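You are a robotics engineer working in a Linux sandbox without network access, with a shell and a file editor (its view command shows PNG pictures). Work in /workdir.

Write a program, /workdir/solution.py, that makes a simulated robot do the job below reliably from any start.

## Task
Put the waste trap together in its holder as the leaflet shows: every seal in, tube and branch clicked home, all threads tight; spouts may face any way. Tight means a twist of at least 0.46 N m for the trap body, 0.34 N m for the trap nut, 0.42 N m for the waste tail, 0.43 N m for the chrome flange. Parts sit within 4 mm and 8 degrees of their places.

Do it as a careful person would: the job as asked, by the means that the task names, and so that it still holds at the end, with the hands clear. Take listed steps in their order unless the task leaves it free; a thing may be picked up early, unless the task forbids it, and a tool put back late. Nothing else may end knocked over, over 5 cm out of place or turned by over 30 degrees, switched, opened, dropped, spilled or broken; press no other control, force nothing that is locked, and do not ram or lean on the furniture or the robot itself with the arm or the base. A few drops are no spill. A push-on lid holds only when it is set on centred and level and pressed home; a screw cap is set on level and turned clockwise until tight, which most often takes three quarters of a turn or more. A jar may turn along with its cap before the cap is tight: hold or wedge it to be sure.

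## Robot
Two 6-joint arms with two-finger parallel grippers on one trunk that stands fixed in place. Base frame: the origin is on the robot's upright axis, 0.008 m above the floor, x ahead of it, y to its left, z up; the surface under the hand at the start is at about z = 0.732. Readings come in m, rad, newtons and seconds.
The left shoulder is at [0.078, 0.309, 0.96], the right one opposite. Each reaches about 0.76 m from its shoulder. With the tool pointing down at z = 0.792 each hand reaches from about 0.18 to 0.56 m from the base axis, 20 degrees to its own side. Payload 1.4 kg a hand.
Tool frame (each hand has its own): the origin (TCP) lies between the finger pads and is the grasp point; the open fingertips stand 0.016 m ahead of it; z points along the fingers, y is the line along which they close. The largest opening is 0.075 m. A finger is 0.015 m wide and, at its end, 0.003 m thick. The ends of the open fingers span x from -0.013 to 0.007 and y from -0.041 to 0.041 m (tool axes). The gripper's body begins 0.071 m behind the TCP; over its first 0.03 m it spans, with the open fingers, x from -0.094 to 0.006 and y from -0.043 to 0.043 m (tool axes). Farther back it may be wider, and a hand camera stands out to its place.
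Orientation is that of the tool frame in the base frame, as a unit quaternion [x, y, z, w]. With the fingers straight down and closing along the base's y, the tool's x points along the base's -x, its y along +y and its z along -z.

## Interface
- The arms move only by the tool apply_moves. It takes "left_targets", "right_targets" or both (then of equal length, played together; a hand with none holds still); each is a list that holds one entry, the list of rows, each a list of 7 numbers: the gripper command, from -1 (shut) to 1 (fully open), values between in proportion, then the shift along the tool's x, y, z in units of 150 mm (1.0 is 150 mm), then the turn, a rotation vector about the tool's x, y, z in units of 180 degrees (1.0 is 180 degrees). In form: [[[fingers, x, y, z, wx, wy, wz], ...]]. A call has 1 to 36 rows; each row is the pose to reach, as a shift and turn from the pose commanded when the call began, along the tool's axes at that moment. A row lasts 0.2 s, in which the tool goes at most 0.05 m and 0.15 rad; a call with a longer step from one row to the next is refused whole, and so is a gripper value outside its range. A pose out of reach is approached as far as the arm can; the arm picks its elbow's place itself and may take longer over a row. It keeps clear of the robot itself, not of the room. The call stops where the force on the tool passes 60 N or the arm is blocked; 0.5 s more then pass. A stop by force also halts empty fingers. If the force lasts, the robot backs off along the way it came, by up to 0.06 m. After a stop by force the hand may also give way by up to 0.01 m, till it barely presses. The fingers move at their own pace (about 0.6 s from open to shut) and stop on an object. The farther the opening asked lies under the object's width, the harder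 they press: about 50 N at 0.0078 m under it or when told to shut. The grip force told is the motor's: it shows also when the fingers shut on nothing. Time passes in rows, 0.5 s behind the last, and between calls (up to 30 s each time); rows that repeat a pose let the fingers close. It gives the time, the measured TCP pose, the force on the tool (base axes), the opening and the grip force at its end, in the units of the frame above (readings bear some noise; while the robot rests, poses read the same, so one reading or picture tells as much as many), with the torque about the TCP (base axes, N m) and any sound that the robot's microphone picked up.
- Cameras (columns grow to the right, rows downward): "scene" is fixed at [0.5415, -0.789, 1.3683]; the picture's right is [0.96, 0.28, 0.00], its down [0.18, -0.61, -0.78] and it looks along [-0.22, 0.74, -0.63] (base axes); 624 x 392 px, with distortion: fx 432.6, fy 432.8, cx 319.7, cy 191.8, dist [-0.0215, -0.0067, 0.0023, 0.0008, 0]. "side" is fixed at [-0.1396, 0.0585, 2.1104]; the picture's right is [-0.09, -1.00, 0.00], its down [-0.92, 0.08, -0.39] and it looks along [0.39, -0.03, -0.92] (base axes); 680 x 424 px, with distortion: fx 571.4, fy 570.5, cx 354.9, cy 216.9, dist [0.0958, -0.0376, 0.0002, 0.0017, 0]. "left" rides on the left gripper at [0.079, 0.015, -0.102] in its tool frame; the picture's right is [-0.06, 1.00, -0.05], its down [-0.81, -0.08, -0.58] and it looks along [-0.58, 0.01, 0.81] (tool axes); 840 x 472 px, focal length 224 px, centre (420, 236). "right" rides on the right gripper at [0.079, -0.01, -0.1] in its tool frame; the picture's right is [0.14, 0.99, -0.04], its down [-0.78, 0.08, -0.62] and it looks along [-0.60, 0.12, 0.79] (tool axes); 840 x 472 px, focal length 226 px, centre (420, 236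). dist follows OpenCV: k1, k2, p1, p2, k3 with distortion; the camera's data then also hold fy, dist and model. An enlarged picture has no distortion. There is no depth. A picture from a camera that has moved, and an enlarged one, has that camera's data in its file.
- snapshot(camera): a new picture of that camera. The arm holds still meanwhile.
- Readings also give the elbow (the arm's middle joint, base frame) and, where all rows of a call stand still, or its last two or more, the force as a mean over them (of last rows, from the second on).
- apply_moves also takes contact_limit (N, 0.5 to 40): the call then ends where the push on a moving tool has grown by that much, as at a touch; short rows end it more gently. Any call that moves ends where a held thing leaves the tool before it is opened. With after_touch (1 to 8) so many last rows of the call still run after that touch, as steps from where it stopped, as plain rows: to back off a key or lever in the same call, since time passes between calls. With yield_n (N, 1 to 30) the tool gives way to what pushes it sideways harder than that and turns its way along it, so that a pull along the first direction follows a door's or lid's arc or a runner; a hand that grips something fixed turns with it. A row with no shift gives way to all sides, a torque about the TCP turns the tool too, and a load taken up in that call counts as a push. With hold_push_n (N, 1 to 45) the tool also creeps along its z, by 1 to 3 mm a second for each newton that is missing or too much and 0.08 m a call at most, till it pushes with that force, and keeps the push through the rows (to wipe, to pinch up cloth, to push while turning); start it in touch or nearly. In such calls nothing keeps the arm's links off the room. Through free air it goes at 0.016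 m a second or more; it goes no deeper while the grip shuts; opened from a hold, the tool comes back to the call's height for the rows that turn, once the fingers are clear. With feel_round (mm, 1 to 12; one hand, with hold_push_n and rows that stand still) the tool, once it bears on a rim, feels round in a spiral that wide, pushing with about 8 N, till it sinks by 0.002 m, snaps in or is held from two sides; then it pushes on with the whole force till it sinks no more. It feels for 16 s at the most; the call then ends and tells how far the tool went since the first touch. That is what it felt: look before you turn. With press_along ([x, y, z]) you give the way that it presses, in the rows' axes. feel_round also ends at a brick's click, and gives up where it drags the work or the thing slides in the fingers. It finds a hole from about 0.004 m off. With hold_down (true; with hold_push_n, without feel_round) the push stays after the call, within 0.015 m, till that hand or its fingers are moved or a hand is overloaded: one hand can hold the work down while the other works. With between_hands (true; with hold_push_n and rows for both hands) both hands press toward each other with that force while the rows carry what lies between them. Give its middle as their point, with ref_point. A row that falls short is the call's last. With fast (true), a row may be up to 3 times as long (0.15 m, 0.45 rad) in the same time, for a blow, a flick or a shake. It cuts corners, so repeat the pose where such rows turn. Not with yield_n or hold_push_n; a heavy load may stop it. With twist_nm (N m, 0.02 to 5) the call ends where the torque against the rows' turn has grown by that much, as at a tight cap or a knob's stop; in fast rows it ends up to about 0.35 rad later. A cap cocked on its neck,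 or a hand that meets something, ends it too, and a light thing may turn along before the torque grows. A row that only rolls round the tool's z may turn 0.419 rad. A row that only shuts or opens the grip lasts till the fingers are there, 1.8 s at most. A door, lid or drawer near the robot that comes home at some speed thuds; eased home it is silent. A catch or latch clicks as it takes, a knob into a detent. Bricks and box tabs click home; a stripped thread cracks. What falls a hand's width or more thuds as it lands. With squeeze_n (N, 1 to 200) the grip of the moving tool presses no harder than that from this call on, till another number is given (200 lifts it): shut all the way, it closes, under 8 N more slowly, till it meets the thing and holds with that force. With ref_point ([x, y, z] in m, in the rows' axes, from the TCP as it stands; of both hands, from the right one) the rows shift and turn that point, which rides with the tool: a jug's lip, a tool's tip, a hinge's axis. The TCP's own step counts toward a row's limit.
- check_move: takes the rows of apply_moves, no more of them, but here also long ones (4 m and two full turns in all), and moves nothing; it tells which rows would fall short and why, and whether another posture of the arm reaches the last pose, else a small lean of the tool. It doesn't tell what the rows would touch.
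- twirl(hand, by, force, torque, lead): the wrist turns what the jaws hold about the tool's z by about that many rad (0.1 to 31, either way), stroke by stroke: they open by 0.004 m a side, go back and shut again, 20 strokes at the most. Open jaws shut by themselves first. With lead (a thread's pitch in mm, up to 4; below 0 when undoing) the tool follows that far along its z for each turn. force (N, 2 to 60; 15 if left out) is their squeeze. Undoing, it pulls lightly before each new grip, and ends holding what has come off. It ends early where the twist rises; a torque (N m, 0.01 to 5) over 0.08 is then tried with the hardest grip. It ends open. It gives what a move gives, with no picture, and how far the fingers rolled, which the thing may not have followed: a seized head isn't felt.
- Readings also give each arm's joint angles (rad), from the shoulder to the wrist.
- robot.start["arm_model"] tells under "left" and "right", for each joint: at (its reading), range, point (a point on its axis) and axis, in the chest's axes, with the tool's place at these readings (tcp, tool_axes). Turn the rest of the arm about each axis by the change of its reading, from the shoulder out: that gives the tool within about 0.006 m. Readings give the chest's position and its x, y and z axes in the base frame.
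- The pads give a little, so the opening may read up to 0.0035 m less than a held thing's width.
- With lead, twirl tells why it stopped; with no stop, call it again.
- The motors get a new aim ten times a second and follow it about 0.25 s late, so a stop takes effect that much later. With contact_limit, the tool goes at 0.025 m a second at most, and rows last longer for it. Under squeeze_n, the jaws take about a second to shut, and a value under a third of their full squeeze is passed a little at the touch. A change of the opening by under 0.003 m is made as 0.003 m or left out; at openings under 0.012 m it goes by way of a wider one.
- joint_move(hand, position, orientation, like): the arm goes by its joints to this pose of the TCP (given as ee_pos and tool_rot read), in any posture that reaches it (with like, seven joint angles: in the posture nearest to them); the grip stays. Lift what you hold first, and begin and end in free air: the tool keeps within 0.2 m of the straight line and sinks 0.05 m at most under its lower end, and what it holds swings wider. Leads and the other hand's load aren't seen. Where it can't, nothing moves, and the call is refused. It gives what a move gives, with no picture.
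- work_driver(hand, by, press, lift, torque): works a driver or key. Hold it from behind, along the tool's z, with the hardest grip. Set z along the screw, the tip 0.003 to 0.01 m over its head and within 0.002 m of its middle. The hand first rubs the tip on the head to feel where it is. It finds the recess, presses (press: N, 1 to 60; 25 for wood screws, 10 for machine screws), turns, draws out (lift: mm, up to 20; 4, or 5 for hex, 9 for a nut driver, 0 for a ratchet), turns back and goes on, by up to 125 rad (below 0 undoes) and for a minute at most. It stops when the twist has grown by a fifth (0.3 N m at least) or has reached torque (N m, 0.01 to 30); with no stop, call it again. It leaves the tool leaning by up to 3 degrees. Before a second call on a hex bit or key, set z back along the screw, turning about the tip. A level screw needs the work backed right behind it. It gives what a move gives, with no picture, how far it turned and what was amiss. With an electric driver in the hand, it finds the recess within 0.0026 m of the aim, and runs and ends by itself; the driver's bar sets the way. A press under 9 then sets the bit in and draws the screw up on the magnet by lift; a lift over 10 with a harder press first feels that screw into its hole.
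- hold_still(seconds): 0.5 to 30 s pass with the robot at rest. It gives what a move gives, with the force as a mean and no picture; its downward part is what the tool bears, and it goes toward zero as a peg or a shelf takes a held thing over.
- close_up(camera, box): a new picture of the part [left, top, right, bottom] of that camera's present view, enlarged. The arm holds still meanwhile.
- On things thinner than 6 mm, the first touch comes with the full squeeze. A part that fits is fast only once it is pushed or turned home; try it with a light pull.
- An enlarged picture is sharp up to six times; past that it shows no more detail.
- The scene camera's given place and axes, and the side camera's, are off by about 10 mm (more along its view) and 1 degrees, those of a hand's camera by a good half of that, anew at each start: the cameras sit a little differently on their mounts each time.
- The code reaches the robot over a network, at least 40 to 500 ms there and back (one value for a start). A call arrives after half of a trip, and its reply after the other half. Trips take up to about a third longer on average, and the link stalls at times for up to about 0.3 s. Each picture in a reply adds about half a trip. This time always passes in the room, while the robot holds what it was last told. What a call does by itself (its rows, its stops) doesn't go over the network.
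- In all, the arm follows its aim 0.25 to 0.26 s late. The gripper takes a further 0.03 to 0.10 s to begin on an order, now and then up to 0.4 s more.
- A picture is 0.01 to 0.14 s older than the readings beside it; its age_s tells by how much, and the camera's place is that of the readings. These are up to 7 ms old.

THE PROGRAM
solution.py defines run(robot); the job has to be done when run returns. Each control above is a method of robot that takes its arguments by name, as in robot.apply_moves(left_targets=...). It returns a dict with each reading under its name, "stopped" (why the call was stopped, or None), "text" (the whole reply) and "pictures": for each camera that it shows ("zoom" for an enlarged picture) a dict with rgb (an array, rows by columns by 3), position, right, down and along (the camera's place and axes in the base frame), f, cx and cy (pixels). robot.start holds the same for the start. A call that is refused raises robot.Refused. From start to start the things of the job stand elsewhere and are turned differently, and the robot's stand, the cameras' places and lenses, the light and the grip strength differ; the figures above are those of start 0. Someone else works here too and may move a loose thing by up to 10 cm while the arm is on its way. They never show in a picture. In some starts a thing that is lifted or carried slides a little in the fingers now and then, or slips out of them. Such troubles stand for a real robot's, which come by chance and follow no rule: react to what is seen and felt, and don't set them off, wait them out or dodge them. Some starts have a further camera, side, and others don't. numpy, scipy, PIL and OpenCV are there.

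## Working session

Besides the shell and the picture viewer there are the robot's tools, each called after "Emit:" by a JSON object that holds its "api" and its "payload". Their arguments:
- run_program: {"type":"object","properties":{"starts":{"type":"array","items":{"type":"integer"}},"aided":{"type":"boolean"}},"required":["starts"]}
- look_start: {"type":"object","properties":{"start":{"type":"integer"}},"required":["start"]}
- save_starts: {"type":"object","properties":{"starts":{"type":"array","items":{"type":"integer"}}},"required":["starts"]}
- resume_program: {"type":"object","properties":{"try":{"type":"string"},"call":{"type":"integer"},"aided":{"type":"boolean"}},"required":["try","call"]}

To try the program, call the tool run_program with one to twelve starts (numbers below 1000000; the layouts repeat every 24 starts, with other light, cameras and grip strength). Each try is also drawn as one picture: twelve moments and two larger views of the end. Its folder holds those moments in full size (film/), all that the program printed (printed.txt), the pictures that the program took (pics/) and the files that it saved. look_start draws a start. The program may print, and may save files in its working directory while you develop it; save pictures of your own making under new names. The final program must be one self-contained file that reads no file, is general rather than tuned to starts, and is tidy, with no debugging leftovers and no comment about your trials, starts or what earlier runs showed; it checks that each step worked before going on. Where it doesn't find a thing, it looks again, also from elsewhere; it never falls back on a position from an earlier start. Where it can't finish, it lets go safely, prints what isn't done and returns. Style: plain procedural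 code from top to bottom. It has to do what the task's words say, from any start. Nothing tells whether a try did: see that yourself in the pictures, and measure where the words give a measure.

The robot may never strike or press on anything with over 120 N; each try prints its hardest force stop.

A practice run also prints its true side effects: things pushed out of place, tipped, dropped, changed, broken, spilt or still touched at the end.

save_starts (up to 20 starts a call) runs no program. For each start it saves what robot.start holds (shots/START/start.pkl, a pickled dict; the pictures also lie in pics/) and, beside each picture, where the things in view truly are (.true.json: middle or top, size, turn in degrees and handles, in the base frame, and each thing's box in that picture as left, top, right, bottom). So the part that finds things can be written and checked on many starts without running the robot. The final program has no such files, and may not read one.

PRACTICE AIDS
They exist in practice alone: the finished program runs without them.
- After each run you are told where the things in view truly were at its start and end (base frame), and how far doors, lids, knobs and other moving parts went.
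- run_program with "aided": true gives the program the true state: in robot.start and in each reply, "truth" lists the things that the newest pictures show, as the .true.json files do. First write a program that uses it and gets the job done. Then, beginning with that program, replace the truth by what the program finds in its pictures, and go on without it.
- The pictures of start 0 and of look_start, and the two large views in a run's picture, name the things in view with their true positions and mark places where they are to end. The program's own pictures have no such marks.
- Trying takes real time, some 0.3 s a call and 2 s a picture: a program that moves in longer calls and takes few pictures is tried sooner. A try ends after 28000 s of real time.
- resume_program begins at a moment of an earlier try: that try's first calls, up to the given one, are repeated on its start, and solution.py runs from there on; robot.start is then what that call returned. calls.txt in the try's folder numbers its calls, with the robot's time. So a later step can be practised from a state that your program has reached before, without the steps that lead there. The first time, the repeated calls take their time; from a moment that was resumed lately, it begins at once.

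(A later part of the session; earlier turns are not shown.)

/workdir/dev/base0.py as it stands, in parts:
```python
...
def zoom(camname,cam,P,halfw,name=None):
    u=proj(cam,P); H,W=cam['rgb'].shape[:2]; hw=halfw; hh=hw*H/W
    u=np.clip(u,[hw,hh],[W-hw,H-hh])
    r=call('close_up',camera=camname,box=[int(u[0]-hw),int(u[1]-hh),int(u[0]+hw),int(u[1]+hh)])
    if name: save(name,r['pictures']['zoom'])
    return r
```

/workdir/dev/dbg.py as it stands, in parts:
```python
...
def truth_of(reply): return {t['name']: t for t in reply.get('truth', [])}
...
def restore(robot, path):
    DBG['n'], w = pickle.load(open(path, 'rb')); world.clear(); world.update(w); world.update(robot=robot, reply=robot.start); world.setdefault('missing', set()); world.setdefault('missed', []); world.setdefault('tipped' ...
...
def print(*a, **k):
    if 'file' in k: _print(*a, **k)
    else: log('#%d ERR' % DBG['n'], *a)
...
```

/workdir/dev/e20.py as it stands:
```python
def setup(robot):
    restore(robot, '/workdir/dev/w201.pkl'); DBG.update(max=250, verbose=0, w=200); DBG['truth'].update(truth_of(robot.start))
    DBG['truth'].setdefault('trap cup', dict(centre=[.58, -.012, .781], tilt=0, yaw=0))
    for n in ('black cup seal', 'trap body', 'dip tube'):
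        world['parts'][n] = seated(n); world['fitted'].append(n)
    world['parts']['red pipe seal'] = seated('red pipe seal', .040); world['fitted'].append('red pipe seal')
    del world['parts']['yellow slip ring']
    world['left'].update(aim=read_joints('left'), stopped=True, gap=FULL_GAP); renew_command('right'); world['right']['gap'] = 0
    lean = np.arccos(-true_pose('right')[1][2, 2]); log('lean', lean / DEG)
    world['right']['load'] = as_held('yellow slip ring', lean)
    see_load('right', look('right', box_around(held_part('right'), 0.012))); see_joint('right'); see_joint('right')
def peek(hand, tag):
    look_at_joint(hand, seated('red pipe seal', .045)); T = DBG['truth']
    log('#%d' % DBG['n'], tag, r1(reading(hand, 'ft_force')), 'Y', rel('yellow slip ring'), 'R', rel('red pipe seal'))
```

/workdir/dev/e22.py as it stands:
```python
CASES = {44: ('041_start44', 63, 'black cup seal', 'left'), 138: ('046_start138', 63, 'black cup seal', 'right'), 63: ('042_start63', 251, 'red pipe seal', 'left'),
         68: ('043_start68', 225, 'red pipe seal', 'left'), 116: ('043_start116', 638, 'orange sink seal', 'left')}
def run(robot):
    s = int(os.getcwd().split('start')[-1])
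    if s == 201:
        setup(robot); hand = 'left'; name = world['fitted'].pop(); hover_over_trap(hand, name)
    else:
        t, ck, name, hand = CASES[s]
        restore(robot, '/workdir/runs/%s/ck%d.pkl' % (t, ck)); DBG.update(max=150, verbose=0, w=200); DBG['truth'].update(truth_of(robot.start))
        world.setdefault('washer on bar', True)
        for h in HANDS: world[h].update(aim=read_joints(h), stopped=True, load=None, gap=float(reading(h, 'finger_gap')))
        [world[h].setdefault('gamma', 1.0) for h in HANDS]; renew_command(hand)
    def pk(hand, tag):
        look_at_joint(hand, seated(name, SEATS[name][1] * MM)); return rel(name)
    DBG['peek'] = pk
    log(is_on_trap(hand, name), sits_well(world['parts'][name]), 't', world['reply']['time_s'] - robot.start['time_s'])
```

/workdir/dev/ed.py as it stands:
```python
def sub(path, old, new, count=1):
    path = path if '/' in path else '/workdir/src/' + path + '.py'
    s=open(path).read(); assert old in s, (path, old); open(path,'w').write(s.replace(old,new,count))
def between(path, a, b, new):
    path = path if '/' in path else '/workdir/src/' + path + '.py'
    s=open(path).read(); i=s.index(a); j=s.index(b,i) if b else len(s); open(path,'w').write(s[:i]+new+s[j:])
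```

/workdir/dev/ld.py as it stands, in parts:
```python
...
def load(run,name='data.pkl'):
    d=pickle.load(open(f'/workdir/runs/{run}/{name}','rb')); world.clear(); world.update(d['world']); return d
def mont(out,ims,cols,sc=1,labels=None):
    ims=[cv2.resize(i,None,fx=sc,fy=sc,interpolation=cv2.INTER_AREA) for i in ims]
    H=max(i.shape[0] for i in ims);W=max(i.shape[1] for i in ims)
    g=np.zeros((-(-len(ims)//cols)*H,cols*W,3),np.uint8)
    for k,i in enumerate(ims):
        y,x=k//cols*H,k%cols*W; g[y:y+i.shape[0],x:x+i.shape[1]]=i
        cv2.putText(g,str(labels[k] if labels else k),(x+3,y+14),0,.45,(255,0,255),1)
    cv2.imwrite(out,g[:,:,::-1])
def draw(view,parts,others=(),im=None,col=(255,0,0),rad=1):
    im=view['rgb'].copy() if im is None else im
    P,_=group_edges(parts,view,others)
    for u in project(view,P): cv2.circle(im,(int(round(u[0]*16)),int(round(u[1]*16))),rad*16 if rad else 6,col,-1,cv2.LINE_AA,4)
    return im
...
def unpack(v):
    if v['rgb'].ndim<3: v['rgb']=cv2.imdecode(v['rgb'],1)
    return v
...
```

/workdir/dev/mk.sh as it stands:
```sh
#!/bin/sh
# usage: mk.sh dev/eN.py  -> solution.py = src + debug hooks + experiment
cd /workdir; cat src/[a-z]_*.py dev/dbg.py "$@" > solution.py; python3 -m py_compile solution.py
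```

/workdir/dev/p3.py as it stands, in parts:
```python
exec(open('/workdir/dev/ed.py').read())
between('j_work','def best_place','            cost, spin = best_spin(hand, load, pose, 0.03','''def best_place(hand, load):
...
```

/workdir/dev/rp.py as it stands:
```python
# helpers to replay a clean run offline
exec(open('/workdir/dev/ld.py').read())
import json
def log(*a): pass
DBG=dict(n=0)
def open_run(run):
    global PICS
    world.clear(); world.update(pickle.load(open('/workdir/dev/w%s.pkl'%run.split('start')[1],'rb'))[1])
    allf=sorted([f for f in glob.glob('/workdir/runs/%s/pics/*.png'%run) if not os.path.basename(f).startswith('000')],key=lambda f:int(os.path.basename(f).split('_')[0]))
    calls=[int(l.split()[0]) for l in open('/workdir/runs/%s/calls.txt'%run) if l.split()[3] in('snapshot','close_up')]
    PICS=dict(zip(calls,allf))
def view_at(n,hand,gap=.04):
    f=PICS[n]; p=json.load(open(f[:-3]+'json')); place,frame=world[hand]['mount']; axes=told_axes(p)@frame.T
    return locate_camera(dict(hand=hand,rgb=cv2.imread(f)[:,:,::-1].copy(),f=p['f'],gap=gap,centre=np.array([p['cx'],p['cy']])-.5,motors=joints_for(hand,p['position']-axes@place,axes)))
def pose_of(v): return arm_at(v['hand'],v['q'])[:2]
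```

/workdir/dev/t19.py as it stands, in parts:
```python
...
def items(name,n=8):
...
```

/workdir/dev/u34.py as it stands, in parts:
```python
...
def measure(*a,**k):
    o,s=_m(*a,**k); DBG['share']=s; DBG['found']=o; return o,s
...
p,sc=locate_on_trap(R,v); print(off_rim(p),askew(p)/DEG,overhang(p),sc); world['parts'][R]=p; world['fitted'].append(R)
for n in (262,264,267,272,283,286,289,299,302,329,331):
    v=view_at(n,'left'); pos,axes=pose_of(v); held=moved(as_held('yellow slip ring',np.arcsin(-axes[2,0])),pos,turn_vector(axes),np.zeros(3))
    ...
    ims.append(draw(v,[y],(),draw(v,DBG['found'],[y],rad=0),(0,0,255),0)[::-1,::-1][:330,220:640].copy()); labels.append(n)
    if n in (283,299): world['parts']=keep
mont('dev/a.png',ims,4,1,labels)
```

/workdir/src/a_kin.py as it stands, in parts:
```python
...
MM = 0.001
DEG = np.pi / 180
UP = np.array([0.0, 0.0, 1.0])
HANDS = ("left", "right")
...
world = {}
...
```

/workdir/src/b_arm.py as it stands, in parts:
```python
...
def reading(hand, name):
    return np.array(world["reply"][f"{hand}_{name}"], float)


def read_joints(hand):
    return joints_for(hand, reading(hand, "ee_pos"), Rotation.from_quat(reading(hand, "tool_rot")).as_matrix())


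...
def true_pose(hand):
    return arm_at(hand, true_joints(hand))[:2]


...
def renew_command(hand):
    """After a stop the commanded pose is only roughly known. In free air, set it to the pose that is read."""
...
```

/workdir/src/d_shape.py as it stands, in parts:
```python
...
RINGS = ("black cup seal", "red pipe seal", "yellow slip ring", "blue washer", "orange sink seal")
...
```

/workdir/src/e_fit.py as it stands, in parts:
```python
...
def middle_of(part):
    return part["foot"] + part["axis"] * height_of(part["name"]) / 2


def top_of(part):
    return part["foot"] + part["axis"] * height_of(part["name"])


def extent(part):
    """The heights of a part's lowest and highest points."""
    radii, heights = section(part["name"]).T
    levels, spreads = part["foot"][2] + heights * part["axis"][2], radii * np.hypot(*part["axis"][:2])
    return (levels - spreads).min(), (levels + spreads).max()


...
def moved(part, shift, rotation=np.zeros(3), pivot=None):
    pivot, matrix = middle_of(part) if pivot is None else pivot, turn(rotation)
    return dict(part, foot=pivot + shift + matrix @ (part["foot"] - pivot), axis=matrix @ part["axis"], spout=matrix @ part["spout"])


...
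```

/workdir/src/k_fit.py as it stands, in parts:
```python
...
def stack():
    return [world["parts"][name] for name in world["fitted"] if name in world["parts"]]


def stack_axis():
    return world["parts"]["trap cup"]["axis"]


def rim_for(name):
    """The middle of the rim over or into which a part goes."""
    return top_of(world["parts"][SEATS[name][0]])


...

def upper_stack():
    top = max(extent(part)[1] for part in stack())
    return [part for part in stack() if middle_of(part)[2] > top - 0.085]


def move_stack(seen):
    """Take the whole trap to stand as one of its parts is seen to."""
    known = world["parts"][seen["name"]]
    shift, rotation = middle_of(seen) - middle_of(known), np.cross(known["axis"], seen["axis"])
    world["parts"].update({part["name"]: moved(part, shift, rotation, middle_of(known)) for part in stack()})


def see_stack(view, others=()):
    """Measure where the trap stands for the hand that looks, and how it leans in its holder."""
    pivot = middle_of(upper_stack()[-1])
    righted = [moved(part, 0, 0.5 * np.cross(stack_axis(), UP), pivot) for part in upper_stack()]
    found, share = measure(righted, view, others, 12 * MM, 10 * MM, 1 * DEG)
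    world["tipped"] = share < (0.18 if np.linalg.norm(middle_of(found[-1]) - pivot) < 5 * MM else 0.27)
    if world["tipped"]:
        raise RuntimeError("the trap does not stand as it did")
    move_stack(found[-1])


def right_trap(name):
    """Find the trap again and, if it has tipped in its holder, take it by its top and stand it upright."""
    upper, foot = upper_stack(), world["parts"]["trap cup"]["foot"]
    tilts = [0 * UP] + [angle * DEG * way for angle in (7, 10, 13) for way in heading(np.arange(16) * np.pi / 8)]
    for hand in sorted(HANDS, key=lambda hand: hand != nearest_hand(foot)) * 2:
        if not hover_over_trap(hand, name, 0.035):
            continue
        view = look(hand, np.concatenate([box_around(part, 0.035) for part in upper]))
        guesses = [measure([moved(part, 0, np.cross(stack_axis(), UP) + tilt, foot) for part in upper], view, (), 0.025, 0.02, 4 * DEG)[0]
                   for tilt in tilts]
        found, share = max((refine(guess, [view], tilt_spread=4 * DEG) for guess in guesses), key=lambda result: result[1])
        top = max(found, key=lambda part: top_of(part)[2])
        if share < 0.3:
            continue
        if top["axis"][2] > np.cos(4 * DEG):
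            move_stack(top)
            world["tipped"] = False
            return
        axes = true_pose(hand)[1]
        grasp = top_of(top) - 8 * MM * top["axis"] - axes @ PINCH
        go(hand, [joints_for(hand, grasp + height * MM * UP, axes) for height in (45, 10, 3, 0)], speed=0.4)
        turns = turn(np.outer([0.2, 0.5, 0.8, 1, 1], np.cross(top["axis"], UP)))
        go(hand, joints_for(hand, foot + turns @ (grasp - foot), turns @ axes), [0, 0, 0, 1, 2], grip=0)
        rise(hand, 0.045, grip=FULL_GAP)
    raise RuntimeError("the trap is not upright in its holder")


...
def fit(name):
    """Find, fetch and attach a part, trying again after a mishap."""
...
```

View /workdir/dev/a.png

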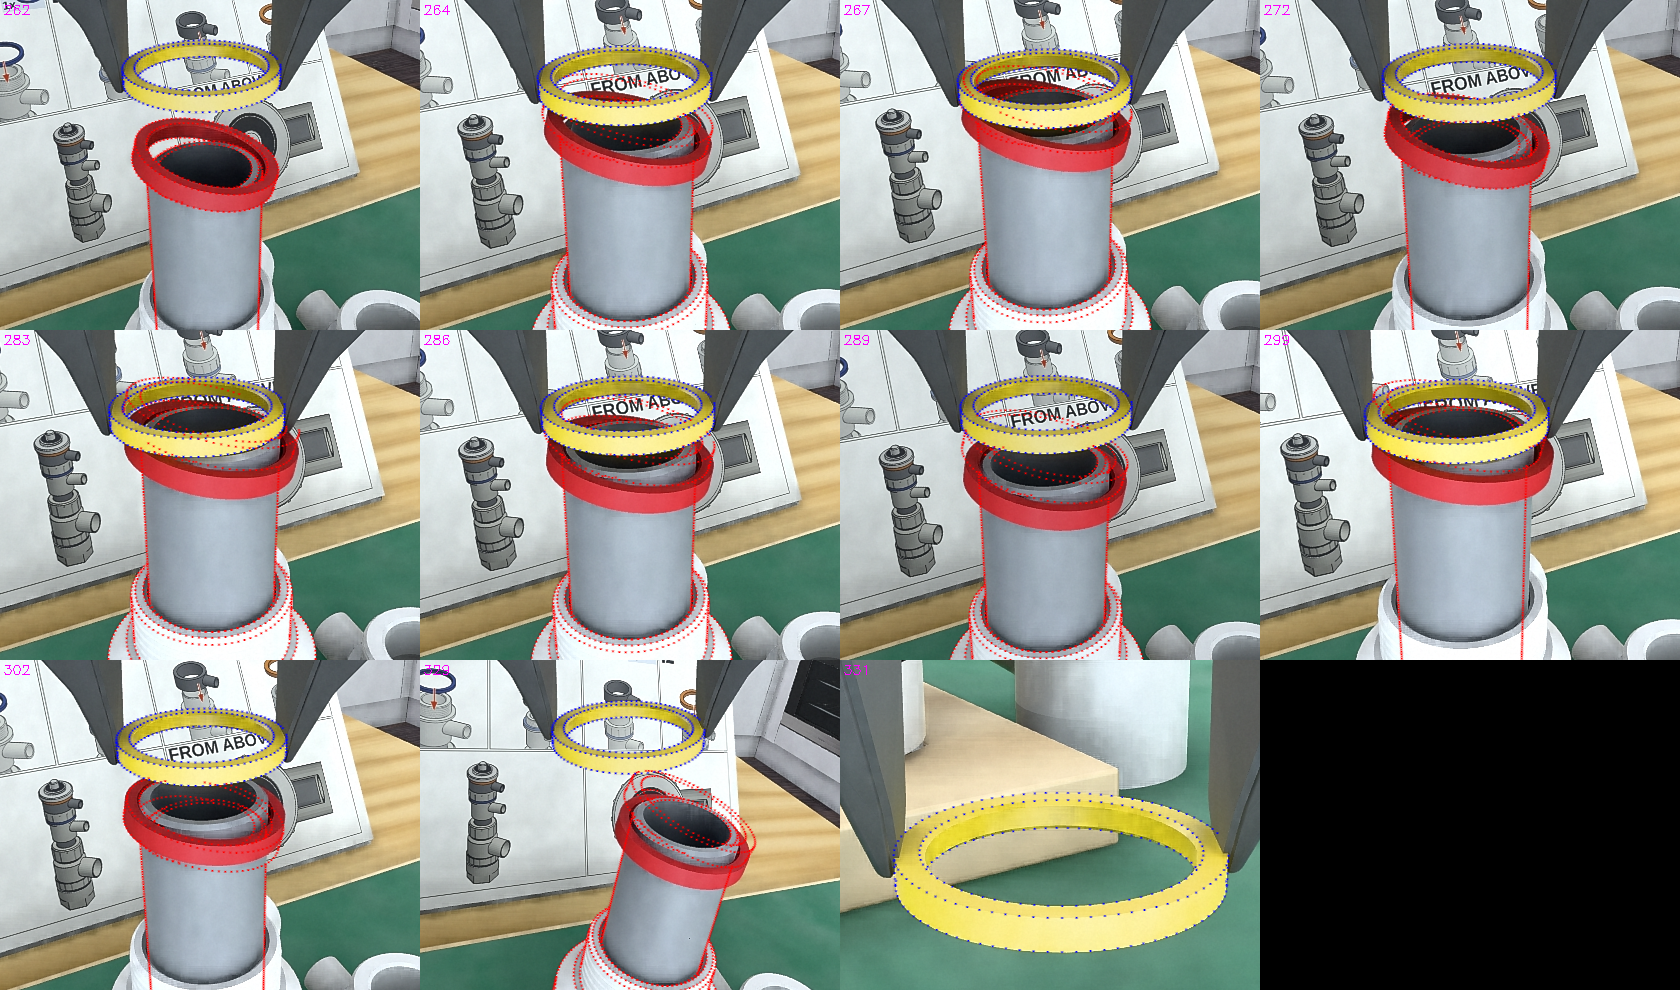

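```bash
cd /workdir; nproc; cat > dev/u35.py <<'EOF'
import os
os.environ['OMP_NUM_THREADS']=os.environ['OPENBLAS_NUM_THREADS']='1'
exec(open('/workdir/dev/ld.py').read())
from multiprocessing import Pool
cv2.setNumThreads(1)
def one(run):
    rows=[]
    for f in sorted(glob.glob(run+'/m/*.pkl'),key=lambda f:int(f.split('_')[-1][:-4])):
        d=pickle.load(open(f,'rb'))
        if 'args' not in d or len(d['args'][0])!=3 or abs(d['args'][0][0]-.012)>1e-6: continue
        P=d['before']
        if P[-1]['name'] not in RINGS: continue
        v=unpack(d['view']); k=len(P)
        while P[k-1]['name'] in RINGS: k-=1
        a=d['args'][0]; B,sb=measure(P[:k],v,[*d['others'],*P[k:]],*a); C,sc=measure(P[:k],v,d['others'],*a)
        rows.append((os.path.basename(run),P[-1]['name'],v['hand'],os.path.basename(f),top_of(d['after'][k-1]),top_of(B[-1]),top_of(C[-1]),d['share'],sb,sc))
    return rows
if __name__=='__main__':
    runs=[r for r in sorted(glob.glob('/workdir/runs/04[356]_*')) if os.path.isdir(r+'/m')]
    with Pool(os.cpu_count()) as p: rows=sum(p.map(one,runs,1),[])
    pickle.dump(rows,open('/workdir/dev/loose.pkl','wb')); print(len(runs),len(rows))
EOF
time timeout 550 python3 dev/u35.py; cat > dev/u36.py <<'EOF'
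import pickle,numpy as np,itertools,collections
rows=pickle.load(open('/workdir/dev/loose.pkl','rb')); S=collections.defaultdict(list)
for k,g in itertools.groupby(rows,key=lambda r:r[:3]):
    g=list(g); X=np.array([r[4:7] for r in g])*1e3; med=np.median(X.reshape(-1,3),0); E=np.linalg.norm(X-med,axis=2)
    for r,e,x in zip(g,E,X):
        S[k[1]].append([*e,*r[7:]])
        if np.linalg.norm(x-np.roll(x,1,0),axis=1).max()>2.2: print(k[0],k[1][:5],r[3],np.round(e,1),np.round(r[7:],2))
for k,v in S.items():
    v=np.array(v); print(k,len(v),'rms',np.round(np.sqrt((v[:,:3]**2).mean(0)),2),'med',np.round(np.median(v[:,:3],0),2),'>2.5',(v[:,:3]>2.5).sum(0),'min share',np.round(v[:,3:].min(0),2),'med',np.round(np.median(v[:,3:],0),2))
EOF
python3 dev/u36.py
```

```text
2
36 630
043_start116 black 118_36.pkl [0.7 1.  6.4] [0.52 0.53 0.39]
043_start116 black 124_38.pkl [0.5 2.  4. ] [0.59 0.41 0.4 ]
043_start116 black 129_40.pkl [0.4 0.3 5.6] [0.71 0.85 0.49]
043_start116 black 133_42.pkl [0.5 0.2 5.7] [0.64 0.7  0.46]
043_start56 black 093_24.pkl [0.8 0.2 3. ] [0.49 0.51 0.41]
043_start56 yello 256_75.pkl [4.3 0.3 0.3] [0.49 0.53 0.51]
043_start56 yello 258_77.pkl [4.  0.3 0.3] [0.51 0.71 0.61]
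043_start75 blue  535_152.pkl [0.8 1.6 1.7] [0.48 0.52 0.47]
045_start121 blue  441_94.pkl [1.  0.7 4. ] [0.46 0.48 0.34]
045_start121 orang 584_139.pkl [7.4 4.5 4.6] [0.52 0.38 0.34]
045_start121 orang 590_141.pkl [0.3 3.2 0.6] [0.51 0.32 0.35]
045_start129 orang 607_135.pkl [0.7 2.1 2.9] [0.43 0.44 0.25]
045_start129 orang 612_137.pkl [1.1 0.3 6.7] [0.4  0.37 0.32]
045_start133 orang 675_172.pkl [0.6 2.1 2. ] [0.42 0.45 0.33]
045_start136 yello 530_120.pkl [2.3 0.2 0.2] [0.36 0.55 0.55]
045_start136 yello 533_122.pkl [2.3 0.1 0.1] [0.39 0.66 0.58]
045_start74 blue  573_166.pkl [2.4 1.5 1.8] [0.48 0.52 0.5 ]
046_start123 red p 304_73.pkl [3.4 0.9 1. ] [0.33 0.61 0.65]
046_start123 orang 609_235.pkl [1.1 1.2 2.3] [0.4  0.42 0.44]
046_start123 orang 614_261.pkl [2.8 2.7 0.9] [0.38 0.44 0.37]
046_start123 orang 629_288.pkl [1.1 0.9 2.1] [0.4  0.44 0.38]
046_start123 orang 632_290.pkl [0.9 0.6 1.7] [0.39 0.44 0.41]
046_start123 orang 651_367.pkl [0.7 1.2 2.2] [0.39 0.43 0.38]
046_start123 orang 654_393.pkl [0.7 0.9 2.5] [0.39 0.46 0.37]
046_start123 orang 670_444.pkl [0.7 0.8 2.1] [0.38 0.44 0.43]
046_start123 orang 673_470.pkl [1.  0.6 1.8] [0.39 0.43 0.41]
046_start126 orang 597_258.pkl [0.8 1.3 1.5] [0.45 0.48 0.3 ]
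046_start127 red p 211_53.pkl [4.8 4.8 4. ] [0.66 0.42 0.33]
046_start127 red p 214_55.pkl [4.2 4.1 0.9] [0.49 0.57 0.39]
046_start127 red p 227_58.pkl [4.6 0.9 4.4] [0.44 0.4  0.44]
046_start127 red p 246_63.pkl [12.6  5.  12.6] [0.36 0.31 0.36]
046_start127 red p 249_65.pkl [18.8 23.6 24.1] [0.34 0.36 0.32]
046_start127 red p 262_67.pkl [16.1 16.7 19. ] [0.24 0.22 0.22]
046_start127 yello 272_72.pkl [ 4.  15.9 15.9] [0.27 0.61 0.62]
046_start127 yello 278_76.pkl [2.3 2.7 4. ] [0.25 0.21 0.18]
046_start128 orang 498_500.pkl [1.9 0.7 0.7] [0.31 0.38 0.32]
046_start137 red p 274_60.pkl [2.1 1.4 1.9] [0.33 0.44 0.34]
046_start137 red p 277_62.pkl [2.3 1.2 1.2] [0.33 0.48 0.4 ]
046_start138 black 124_20.pkl [0.8 0.9 5.7] [0.53 0.55 0.27]
black cup seal 95 rms [0.72 0.6  1.42] med [0.49 0.35 0.38] >2.5 [0 0 6] min share [0.44 0.41 0.27] med [0.64 0.67 0.57]
red pipe seal 225 rms [2.08 2.14 2.37] med [0.55 0.54 0.53] >2.5 [7 5 5] min share [0.24 0.22 0.22] med [0.56 0.6  0.57]
yellow slip ring 112 rms [1.81 2.24 2.24] med [0.58 0.48 0.47] >2.5 [4 4 4] min share [0.25 0.21 0.18] med [0.49 0.58 0.52]
blue washer 84 rms [0.82 0.67 0.81] med [0.49 0.35 0.36] >2.5 [1 1 2] min share [0.45 0.44 0.34] med [0.52 0.58 0.53]
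orange sink seal 114 rms [1.57 1.51 1.68] med [0.47 0.51 0.53] >2.5 [6 7 7] min share [0.31 0.32 0.25] med [0.51 0.46 0.38]
real	1m16.717s
user	2m18.283s
sys	0m7.764s
```

```bash
cd /workdir; grep -E "^#(20[0-9]|2[1-8][0-9]) (joint|started|on trap|ERR|PICK)" runs/046_start127/log.txt | cut -c1-150; cat > dev/u37.py <<'EOF'
exec(open('/workdir/dev/ld.py').read())
ims=[];L=[]
for r,f in [('046_start127',x) for x in ('211_53','214_55','227_58','246_63','249_65','272_72')]+[('045_start121','584_139'),('045_start121','590_141'),('046_start123','614_261')]:
    d=pickle.load(open('/workdir/runs/%s/m/%s.pkl'%(r,f),'rb')); v=unpack(d['view'])
    ims.append(draw(v,d['after'],d['others'],rad=0)[::-1,::-1][:,170:670].copy()); L.append(f)
mont('dev/a.png',ims,3,1,L)
EOF
python3 dev/u37.py
```

```text
#200 joint [0.4, -0.7, -0.0] 13 F [-0.0, 1.0, 2.0] ax [0.9, 0.1] T [1.0, 0.0, 1.0] t13 ct0
#202 on trap red pipe seal [0.9, -0.2] 12 0.78 oh 0.9 T [1.0, 0.0, -0.0] t12 ct0
#202 PICK yellow slip ring right lean 20 0 t 417
#211 joint [1.2, -5.5, 33.0] 0 F [-2.0, -2.0, 1.0] ax [0.6, 0.1] T [1.0, -5.0, 33.0] t0 ct0
#214 joint [-0.4, 0.0, 10.1] 2 F [-0.0, 1.0, -0.0] ax [1.0, -0.2] T [0.0, 1.0, 10.0] t2 ct0
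#223 started? 0 [1.3, 10.9] askew 2 T [3.0, 0.0, 11.0] t1 ct0 T [2.0, 0.0, -2.0] t7 ct0
#227 joint [0.4, -0.4, 12.4] 1 F [-2.0, -1.0, 0.0] ax [1.1, 0.2] T [1.0, 1.0, 12.0] t1 ct0
#238 started? 1 [1.9, 7.4] askew 1 T [3.0, 2.0, 7.0] t1 ct0 T [2.0, 0.0, -3.0] t7 ct0
#243 joint [-0.4, -1.0, 3.6] 1 F [-2.0, -1.0, -0.0] ax [0.7, 0.2] T [1.0, 1.0, 8.0] t1 ct0
#246 joint [0.3, 0.6, -2.4] 1 F [1.0, 0.0, -0.0] ax [1.0, 0.3] T [1.0, 2.0, 15.0] t1 ct0
#249 joint [0.5, -0.1, 2.6] 0 F [-1.0, -1.0, -0.0] ax [0.8, 0.5] T [1.0, 1.0, 26.0] t1 ct0
#252 started? 2 [1.5, -5.4] askew 1 T [0.0, 0.0, 17.0] t2 ct0 T [2.0, 0.0, -2.0] t8 ct0
#262 on trap yellow slip ring [1.6, -41.5] 6 0.49 oh -1000.0 T [0.0, 1.0, -21.0] t6 ct0
#262 PICK trap nut left lean 25 0 t 484
#272 joint [0.7, 8.2, 49.7] 12 F [1.0, -1.0, 0.0] ax [0.5, 0.3] T [2.0, 8.0, 49.0] t13 ct0
#274 joint [-3.5, 3.9, 33.6] 12 F [0.0, 0.0, 1.0] ax [-0.2, 0.3] T [-2.0, 3.0, 31.0] t13 ct0
#278 joint [-3.4, 2.9, 8.4] 13 F [-0.0, 1.0, 0.0] ax [-0.2, 0.1] T [-1.0, 1.0, 6.0] t14 ct0
#284 started? 0 [1.3, -9.8] askew 1 T [-1.0, -1.0, -12.0] t1 ct0 T [0.0, 1.0, -21.0] t6 ct0
```

View /workdir/dev/a.png

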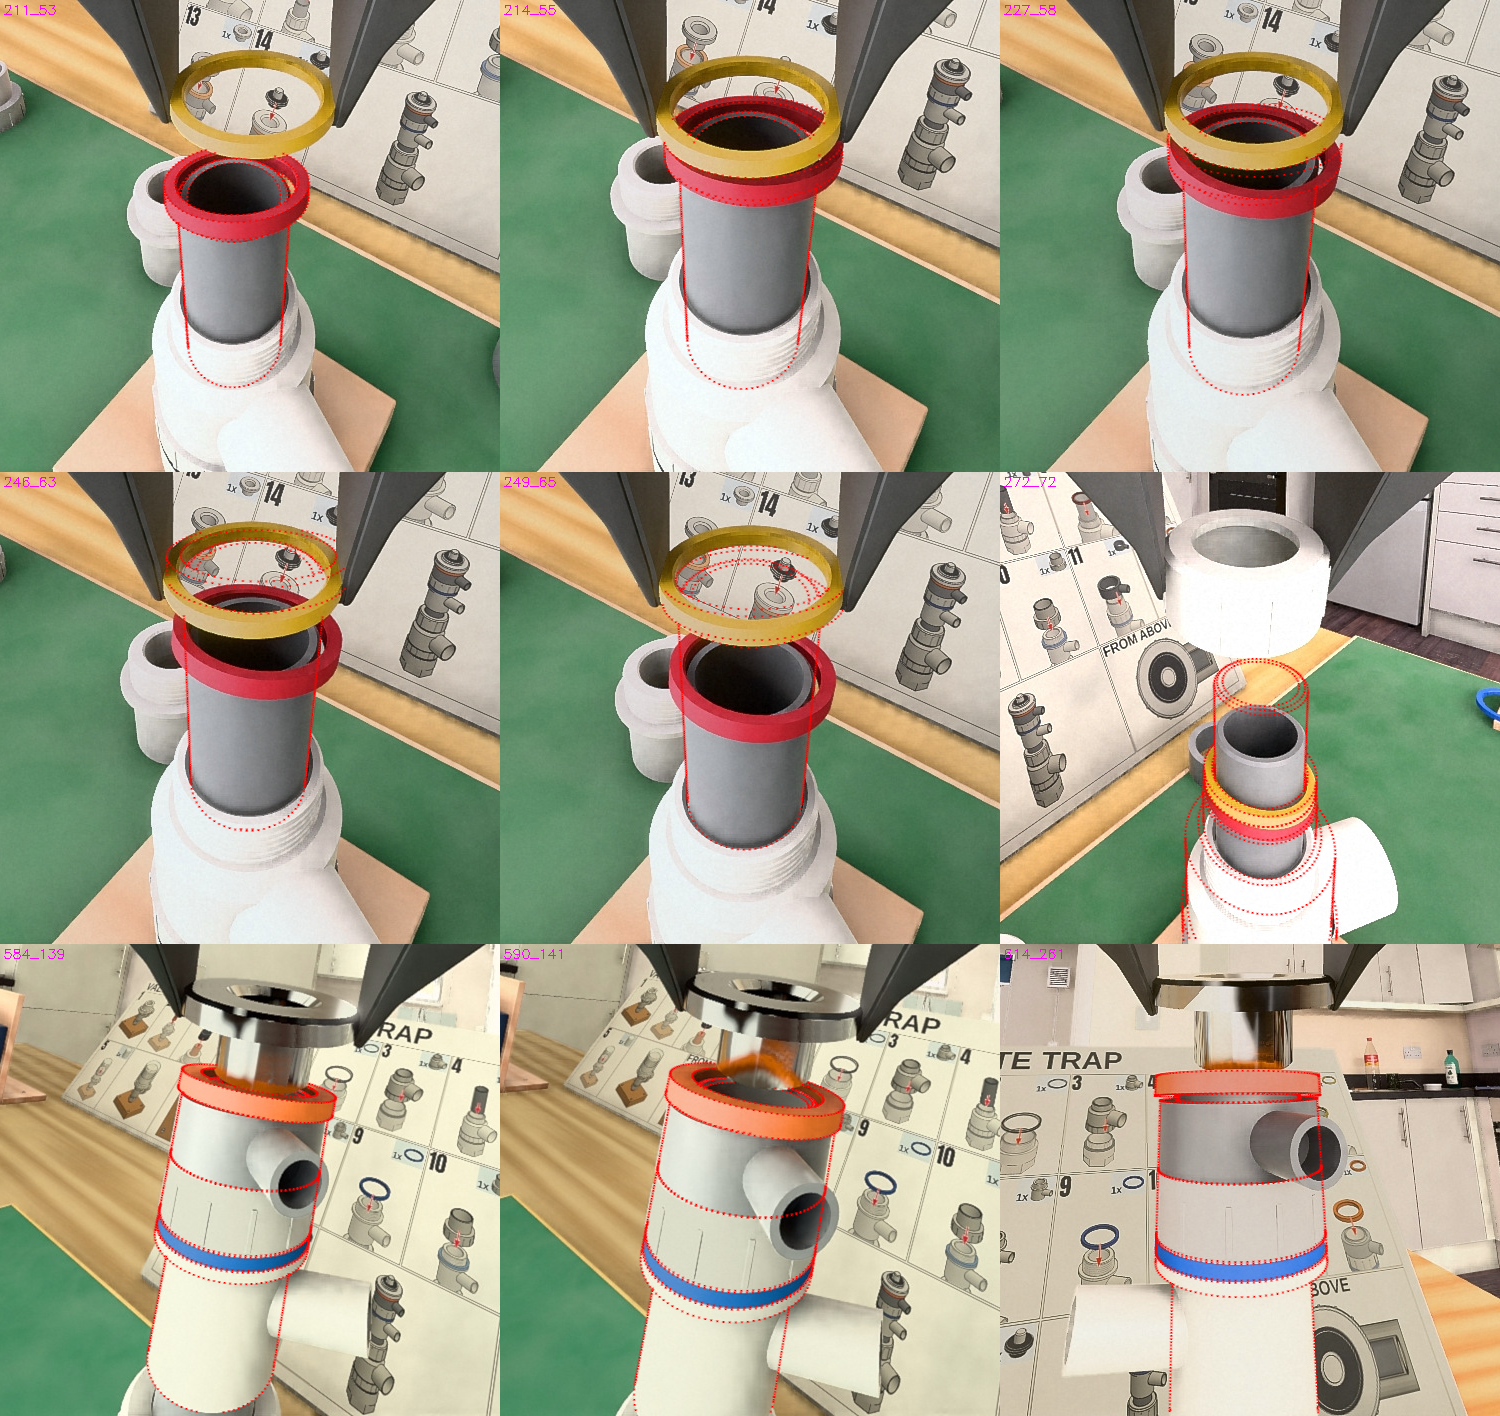

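```bash
cd /workdir; python3 - <<'EOF'
exec(open('/workdir/dev/ed.py').read())
between('k_fit', 'def upper_stack():', 'def move_stack', '''def upper_stack():
    top = max(extent(part)[1] for part in stack() if part["name"] not in RINGS)
    return [part for part in stack() if middle_of(part)[2] > top - 0.085]


def firm_stack():
    """The trap's upper parts, without the rings that still lie loose on them."""
    parts = upper_stack()
    while parts[-1]["name"] in RINGS:
        parts.pop()
    return parts


''')
between('k_fit', 'def see_stack(view, others=()):', '    if world["tipped"]:', '''def see_stack(view, others=()):
    """Measure where the trap stands for the hand that looks, and how it leans in its holder. Loose rings count only if they fit."""
    righted = [moved(part, 0, 0.5 * np.cross(stack_axis(), UP), middle_of(upper_stack()[-1])) for part in upper_stack()]
    found, share = max((measure(righted[:count], view, [*others, *righted[count:]], 12 * MM, 10 * MM, 1 * DEG)
                        for count in {len(firm_stack()), len(righted)}), key=lambda result: result[1])
    shift = middle_of(found[-1]) - middle_of(righted[len(found) - 1])
    world["tipped"] = share < (0.18 if np.linalg.norm(shift) < 5 * MM else 0.27)
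''')
sub('k_fit', 'upper, foot = upper_stack(), world', 'upper, foot = firm_stack(), world')
sub('/workdir/dev/e22.py', "    else:\n", """    elif s == 212:
        restore(robot, '/workdir/dev/w212.pkl'); DBG.update(max=150, verbose=1, w=200); DBG['truth'].update(truth_of(robot.start)); hand, name = 'left', 'black cup seal'
        for h in HANDS: world[h].update(aim=read_joints(h), stopped=True, load=None, gap=float(reading(h, 'finger_gap')))
        hand = min(HANDS, key=lambda h: np.linalg.norm(true_pose(h)[0] - rim_for(name))); log(hand); renew_command(hand)
    else:
""")
EOF
sed -i "s/    if n in (283,299): world\['parts'\]=keep/    pass/; s/,329,331)/,329)/" dev/u34.py; python3 dev/u34.py | cut -c1-150; sh dev/mk.sh dev/e20.py dev/e22.py
```

```text
234 ok 0.7680365698476783 [0.555 0.041 0.888]
253 ok 0.6743808311879053 [0.556 0.041 0.888]
(np.float64(0.49545160700514934), np.float64(-0.5159900758487725)) 13.723998798295794 (np.float64(0.00044884438297895443), array([-0.884,  0.467, -0. 
262 ok 0.74 [554.3  38.  887.7] Y [-0.3  0.6 26.6] | no seal ok 0.67 [554.4  37.9 887.6] Y [-0.3  0.6 26.7] 0 red (array([ 0.4, -0.4]), 14)
264 ok 0.60 [553.7  38.2 887.7] Y [ 1.  -0.3  8.8] | no seal ok 0.67 [553.7  38.2 887.7] Y [ 1.  -0.3  8.8] 0 red (array([ 0.6, -5.2]), 14)
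267 ok 0.61 [554.   38.5 887.3] Y [ 0.6 -0.4  4.7] | no seal ok 0.66 [554.   38.5 887.2] Y [ 0.5 -0.4  4.7] 0 red (array([ 0.5, -5.1]), 13)
272 ok 0.61 [554.3  38.4 888.1] Y [-1.  -0.6 11.1] | no seal ok 0.66 [554.3  38.4 888. ] Y [-1.  -0.6 11.1] 0 red (array([ 0.6, -5.1]), 13)
283 ok 0.64 [553.8  37.8 887.4] Y [3.3 1.4 1. ] | no seal ok 0.69 [553.7  37.8 887.4] Y [3.3 1.4 1. ] 0 red (array([ 0.6, -6.9]), 9)
286 ok 0.61 [553.7  37.8 887.6] Y [0.  0.1 6.2] | no seal ok 0.68 [553.7  37.8 887.4] Y [0.1 0.1 6.4] 0 red (array([ 0.6, -6.7]), 9)
289 ok 0.61 [554.1  37.8 888.3] Y [-0.3 -0.6 11.2] | no seal ok 0.71 [554.1  37.8 888.1] Y [-0.3 -0.6 11.4] 1 red (array([ 0.6, -6.6]), 9)
299 ok 0.59 [554.2  37.9 887.3] Y [ 1.9 -0.1  0.3] | no seal ok 0.68 [554.3  37.9 887.2] Y [ 1.8 -0.1  0.4] 0 red (array([ 0.2, -7.6]), 7)
302 ok 0.61 [554.5  38.4 887.4] Y [-0.1  0.3 11.9] | no seal ok 0.72 [554.4  38.4 887.3] Y [-0.1  0.3 12.1] 0 red (array([ 0.4, -7.4]), 7)
329 ok 0.59 [554.9  39.8 887.9] Y [ 9.2 20.9 22.4] | no seal ok 0.73 [554.9  39.7 887.7] Y [ 9.2 21.  22.7] 13 red (array([ 0.4, -7.7]), 4)
```

Emit:
{"api": "resume_program", "payload": {"try": "060_start212", "call": 88, "aided": true}}

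```text
start 212: the program ran to its end; ended at 235 s after 26 calls; force stops 0; side effects: none; picture: runs/062_start212/film.png
truly, at the start (base frame, m): black cup seal middle [0.374, 0.252, 0.764], turned -78.0 degrees; red pipe seal middle [0.447, 0.368, 0.764], turned 130.0 degrees; yellow slip ring middle [0.446, -0.097, 0.764], turned -80.0 degrees; blue washer middle [0.561, -0.164, 0.764], turned -67.0 degrees; overflow collar middle [0.731, -0.073, 0.758], turned -149.0 degrees; orange sink seal middle [0.354, 0.35, 0.765], turned -78.0 degrees; basin stopper middle [0.27, 0.48, 0.767], turned -142.0 degrees; trap body middle [0.462, 0.026, 0.786], turned -44.0 degrees; dip tube middle [0.55, 0.083, 0.77], turned 103.0 degrees; trap nut middle [0.389, 0.014, 0.766], turned 10.0 degrees; hose branch middle [0.526, 0.493, 0.782], turned -145.0 degrees; waste tail middle [0.399, -0.156, 0.775], turned -48.0 degrees; chrome flange middle [0.471, 0.271, 0.768], turned 33.0 degrees; green work board middle [0.485, 0.148, 0.756], turned -78.0 degrees; trap cup middle [0.526, 0.156, 0.78], turned -78.0 degrees
truly, at the end (base frame, m): black cup seal middle [0.526, 0.157, 0.802], turned -22.0 degrees; red pipe seal middle [0.447, 0.368, 0.764], turned 130.0 degrees; yellow slip ring middle [0.446, -0.097, 0.764], turned -80.0 degrees; blue washer middle [0.561, -0.164, 0.764], turned -67.0 degrees; overflow collar middle [0.731, -0.073, 0.758], turned -149.0 degrees; orange sink seal middle [0.354, 0.35, 0.765], turned -78.0 degrees; basin stopper middle [0.27, 0.48, 0.767], turned -142.0 degrees; trap body middle [0.462, 0.026, 0.786], turned -44.0 degrees; dip tube middle [0.548, 0.092, 0.77], turned 103.0 degrees; trap nut middle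 [0.389, 0.014, 0.766], turned 10.0 degrees; hose branch middle [0.526, 0.493, 0.782], turned -145.0 degrees; waste tail middle [0.399, -0.156, 0.775], turned -48.0 degrees; chrome flange middle [0.471, 0.271, 0.768], turned 33.0 degrees; trap cup middle [0.526, 0.156, 0.78], turned -78.0 degrees; green work board middle [0.485, 0.148, 0.756], turned -78.0 degrees; leaflet middle [0.778, 0.208, 0.876], turned -78.0 degrees
```

```bash
cd /workdir; d=$(ls -d runs/*_start212 | tail -1); cut -c1-200 $d/log.txt; cat > dev/pl.py <<'EOF'
import glob,cv2,numpy as np,os,sys
fs=sorted(glob.glob(sys.argv[1]+'/pics/*zoom.png'),key=lambda f:int(os.path.basename(f).split('_')[0]))[-int(sys.argv[2]):]
ims=[cv2.resize(cv2.imread(f)[::-1,::-1][:,120:720],(400,315),interpolation=cv2.INTER_AREA) for f in fs]; ims+=[0*ims[0]]*(-len(ims)%3)
cv2.imwrite('/workdir/dev/a.png',np.vstack([np.hstack(ims[k:k+3]) for k in range(0,len(ims),3)]))
EOF
python3 dev/pl.py $d 6
```

```text
left
  measure 2 trap cup moved [-0.9, -0.6, 0.4] tilt [-0.4, 1.1] share 0.39
#2 on trap black cup seal [1.2, -6.7] 19 0.63 oh 2.6 T [-1.0, 2.0, -7.0] t20 ct0
  settle 4 [1.3, 0.3, 2.7] [-1.2, 0.1, -1.3]
  measure 9 trap cup moved [0.7, 1.2, 0.0] tilt [0.8, 0.3] share 0.51
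  settle 2 [-2.2, -1.1, 2.1] [-1.0, 0.7, -0.4]
#12 spread 3.6 [-0.7, 1.0, 3.2] [50.8, 50.7] align -0.98 T [0.0, 1.0, -6.0] t14 ct6
  settle 2 [-2.3, 1.9, 0.8] [-0.0, 0.1, 0.1]
#17 spread 2.6 [0.1, 0.1, 2.6] [48.5, 48.1] align -0.98 T [0.0, 0.0, -6.0] t13 ct6
  settle 1 [-0.6, 0.4, 0.8] [0.2, -0.2, 0.4]
#21 spread 1.6 [0.1, -0.3, 2.0] [47.8, 48.1] align -0.98 T [1.0, 0.0, -6.0] t14 ct5
  measure 26 trap cup moved [0.1, -0.2, -0.0] tilt [0.9, 0.3] share 0.50
#26 on trap black cup seal [0.8, -6.6] 18 0.81 oh 1.5 T [0.0, 1.0, -6.0] t19 ct0
True True t 27.0
```

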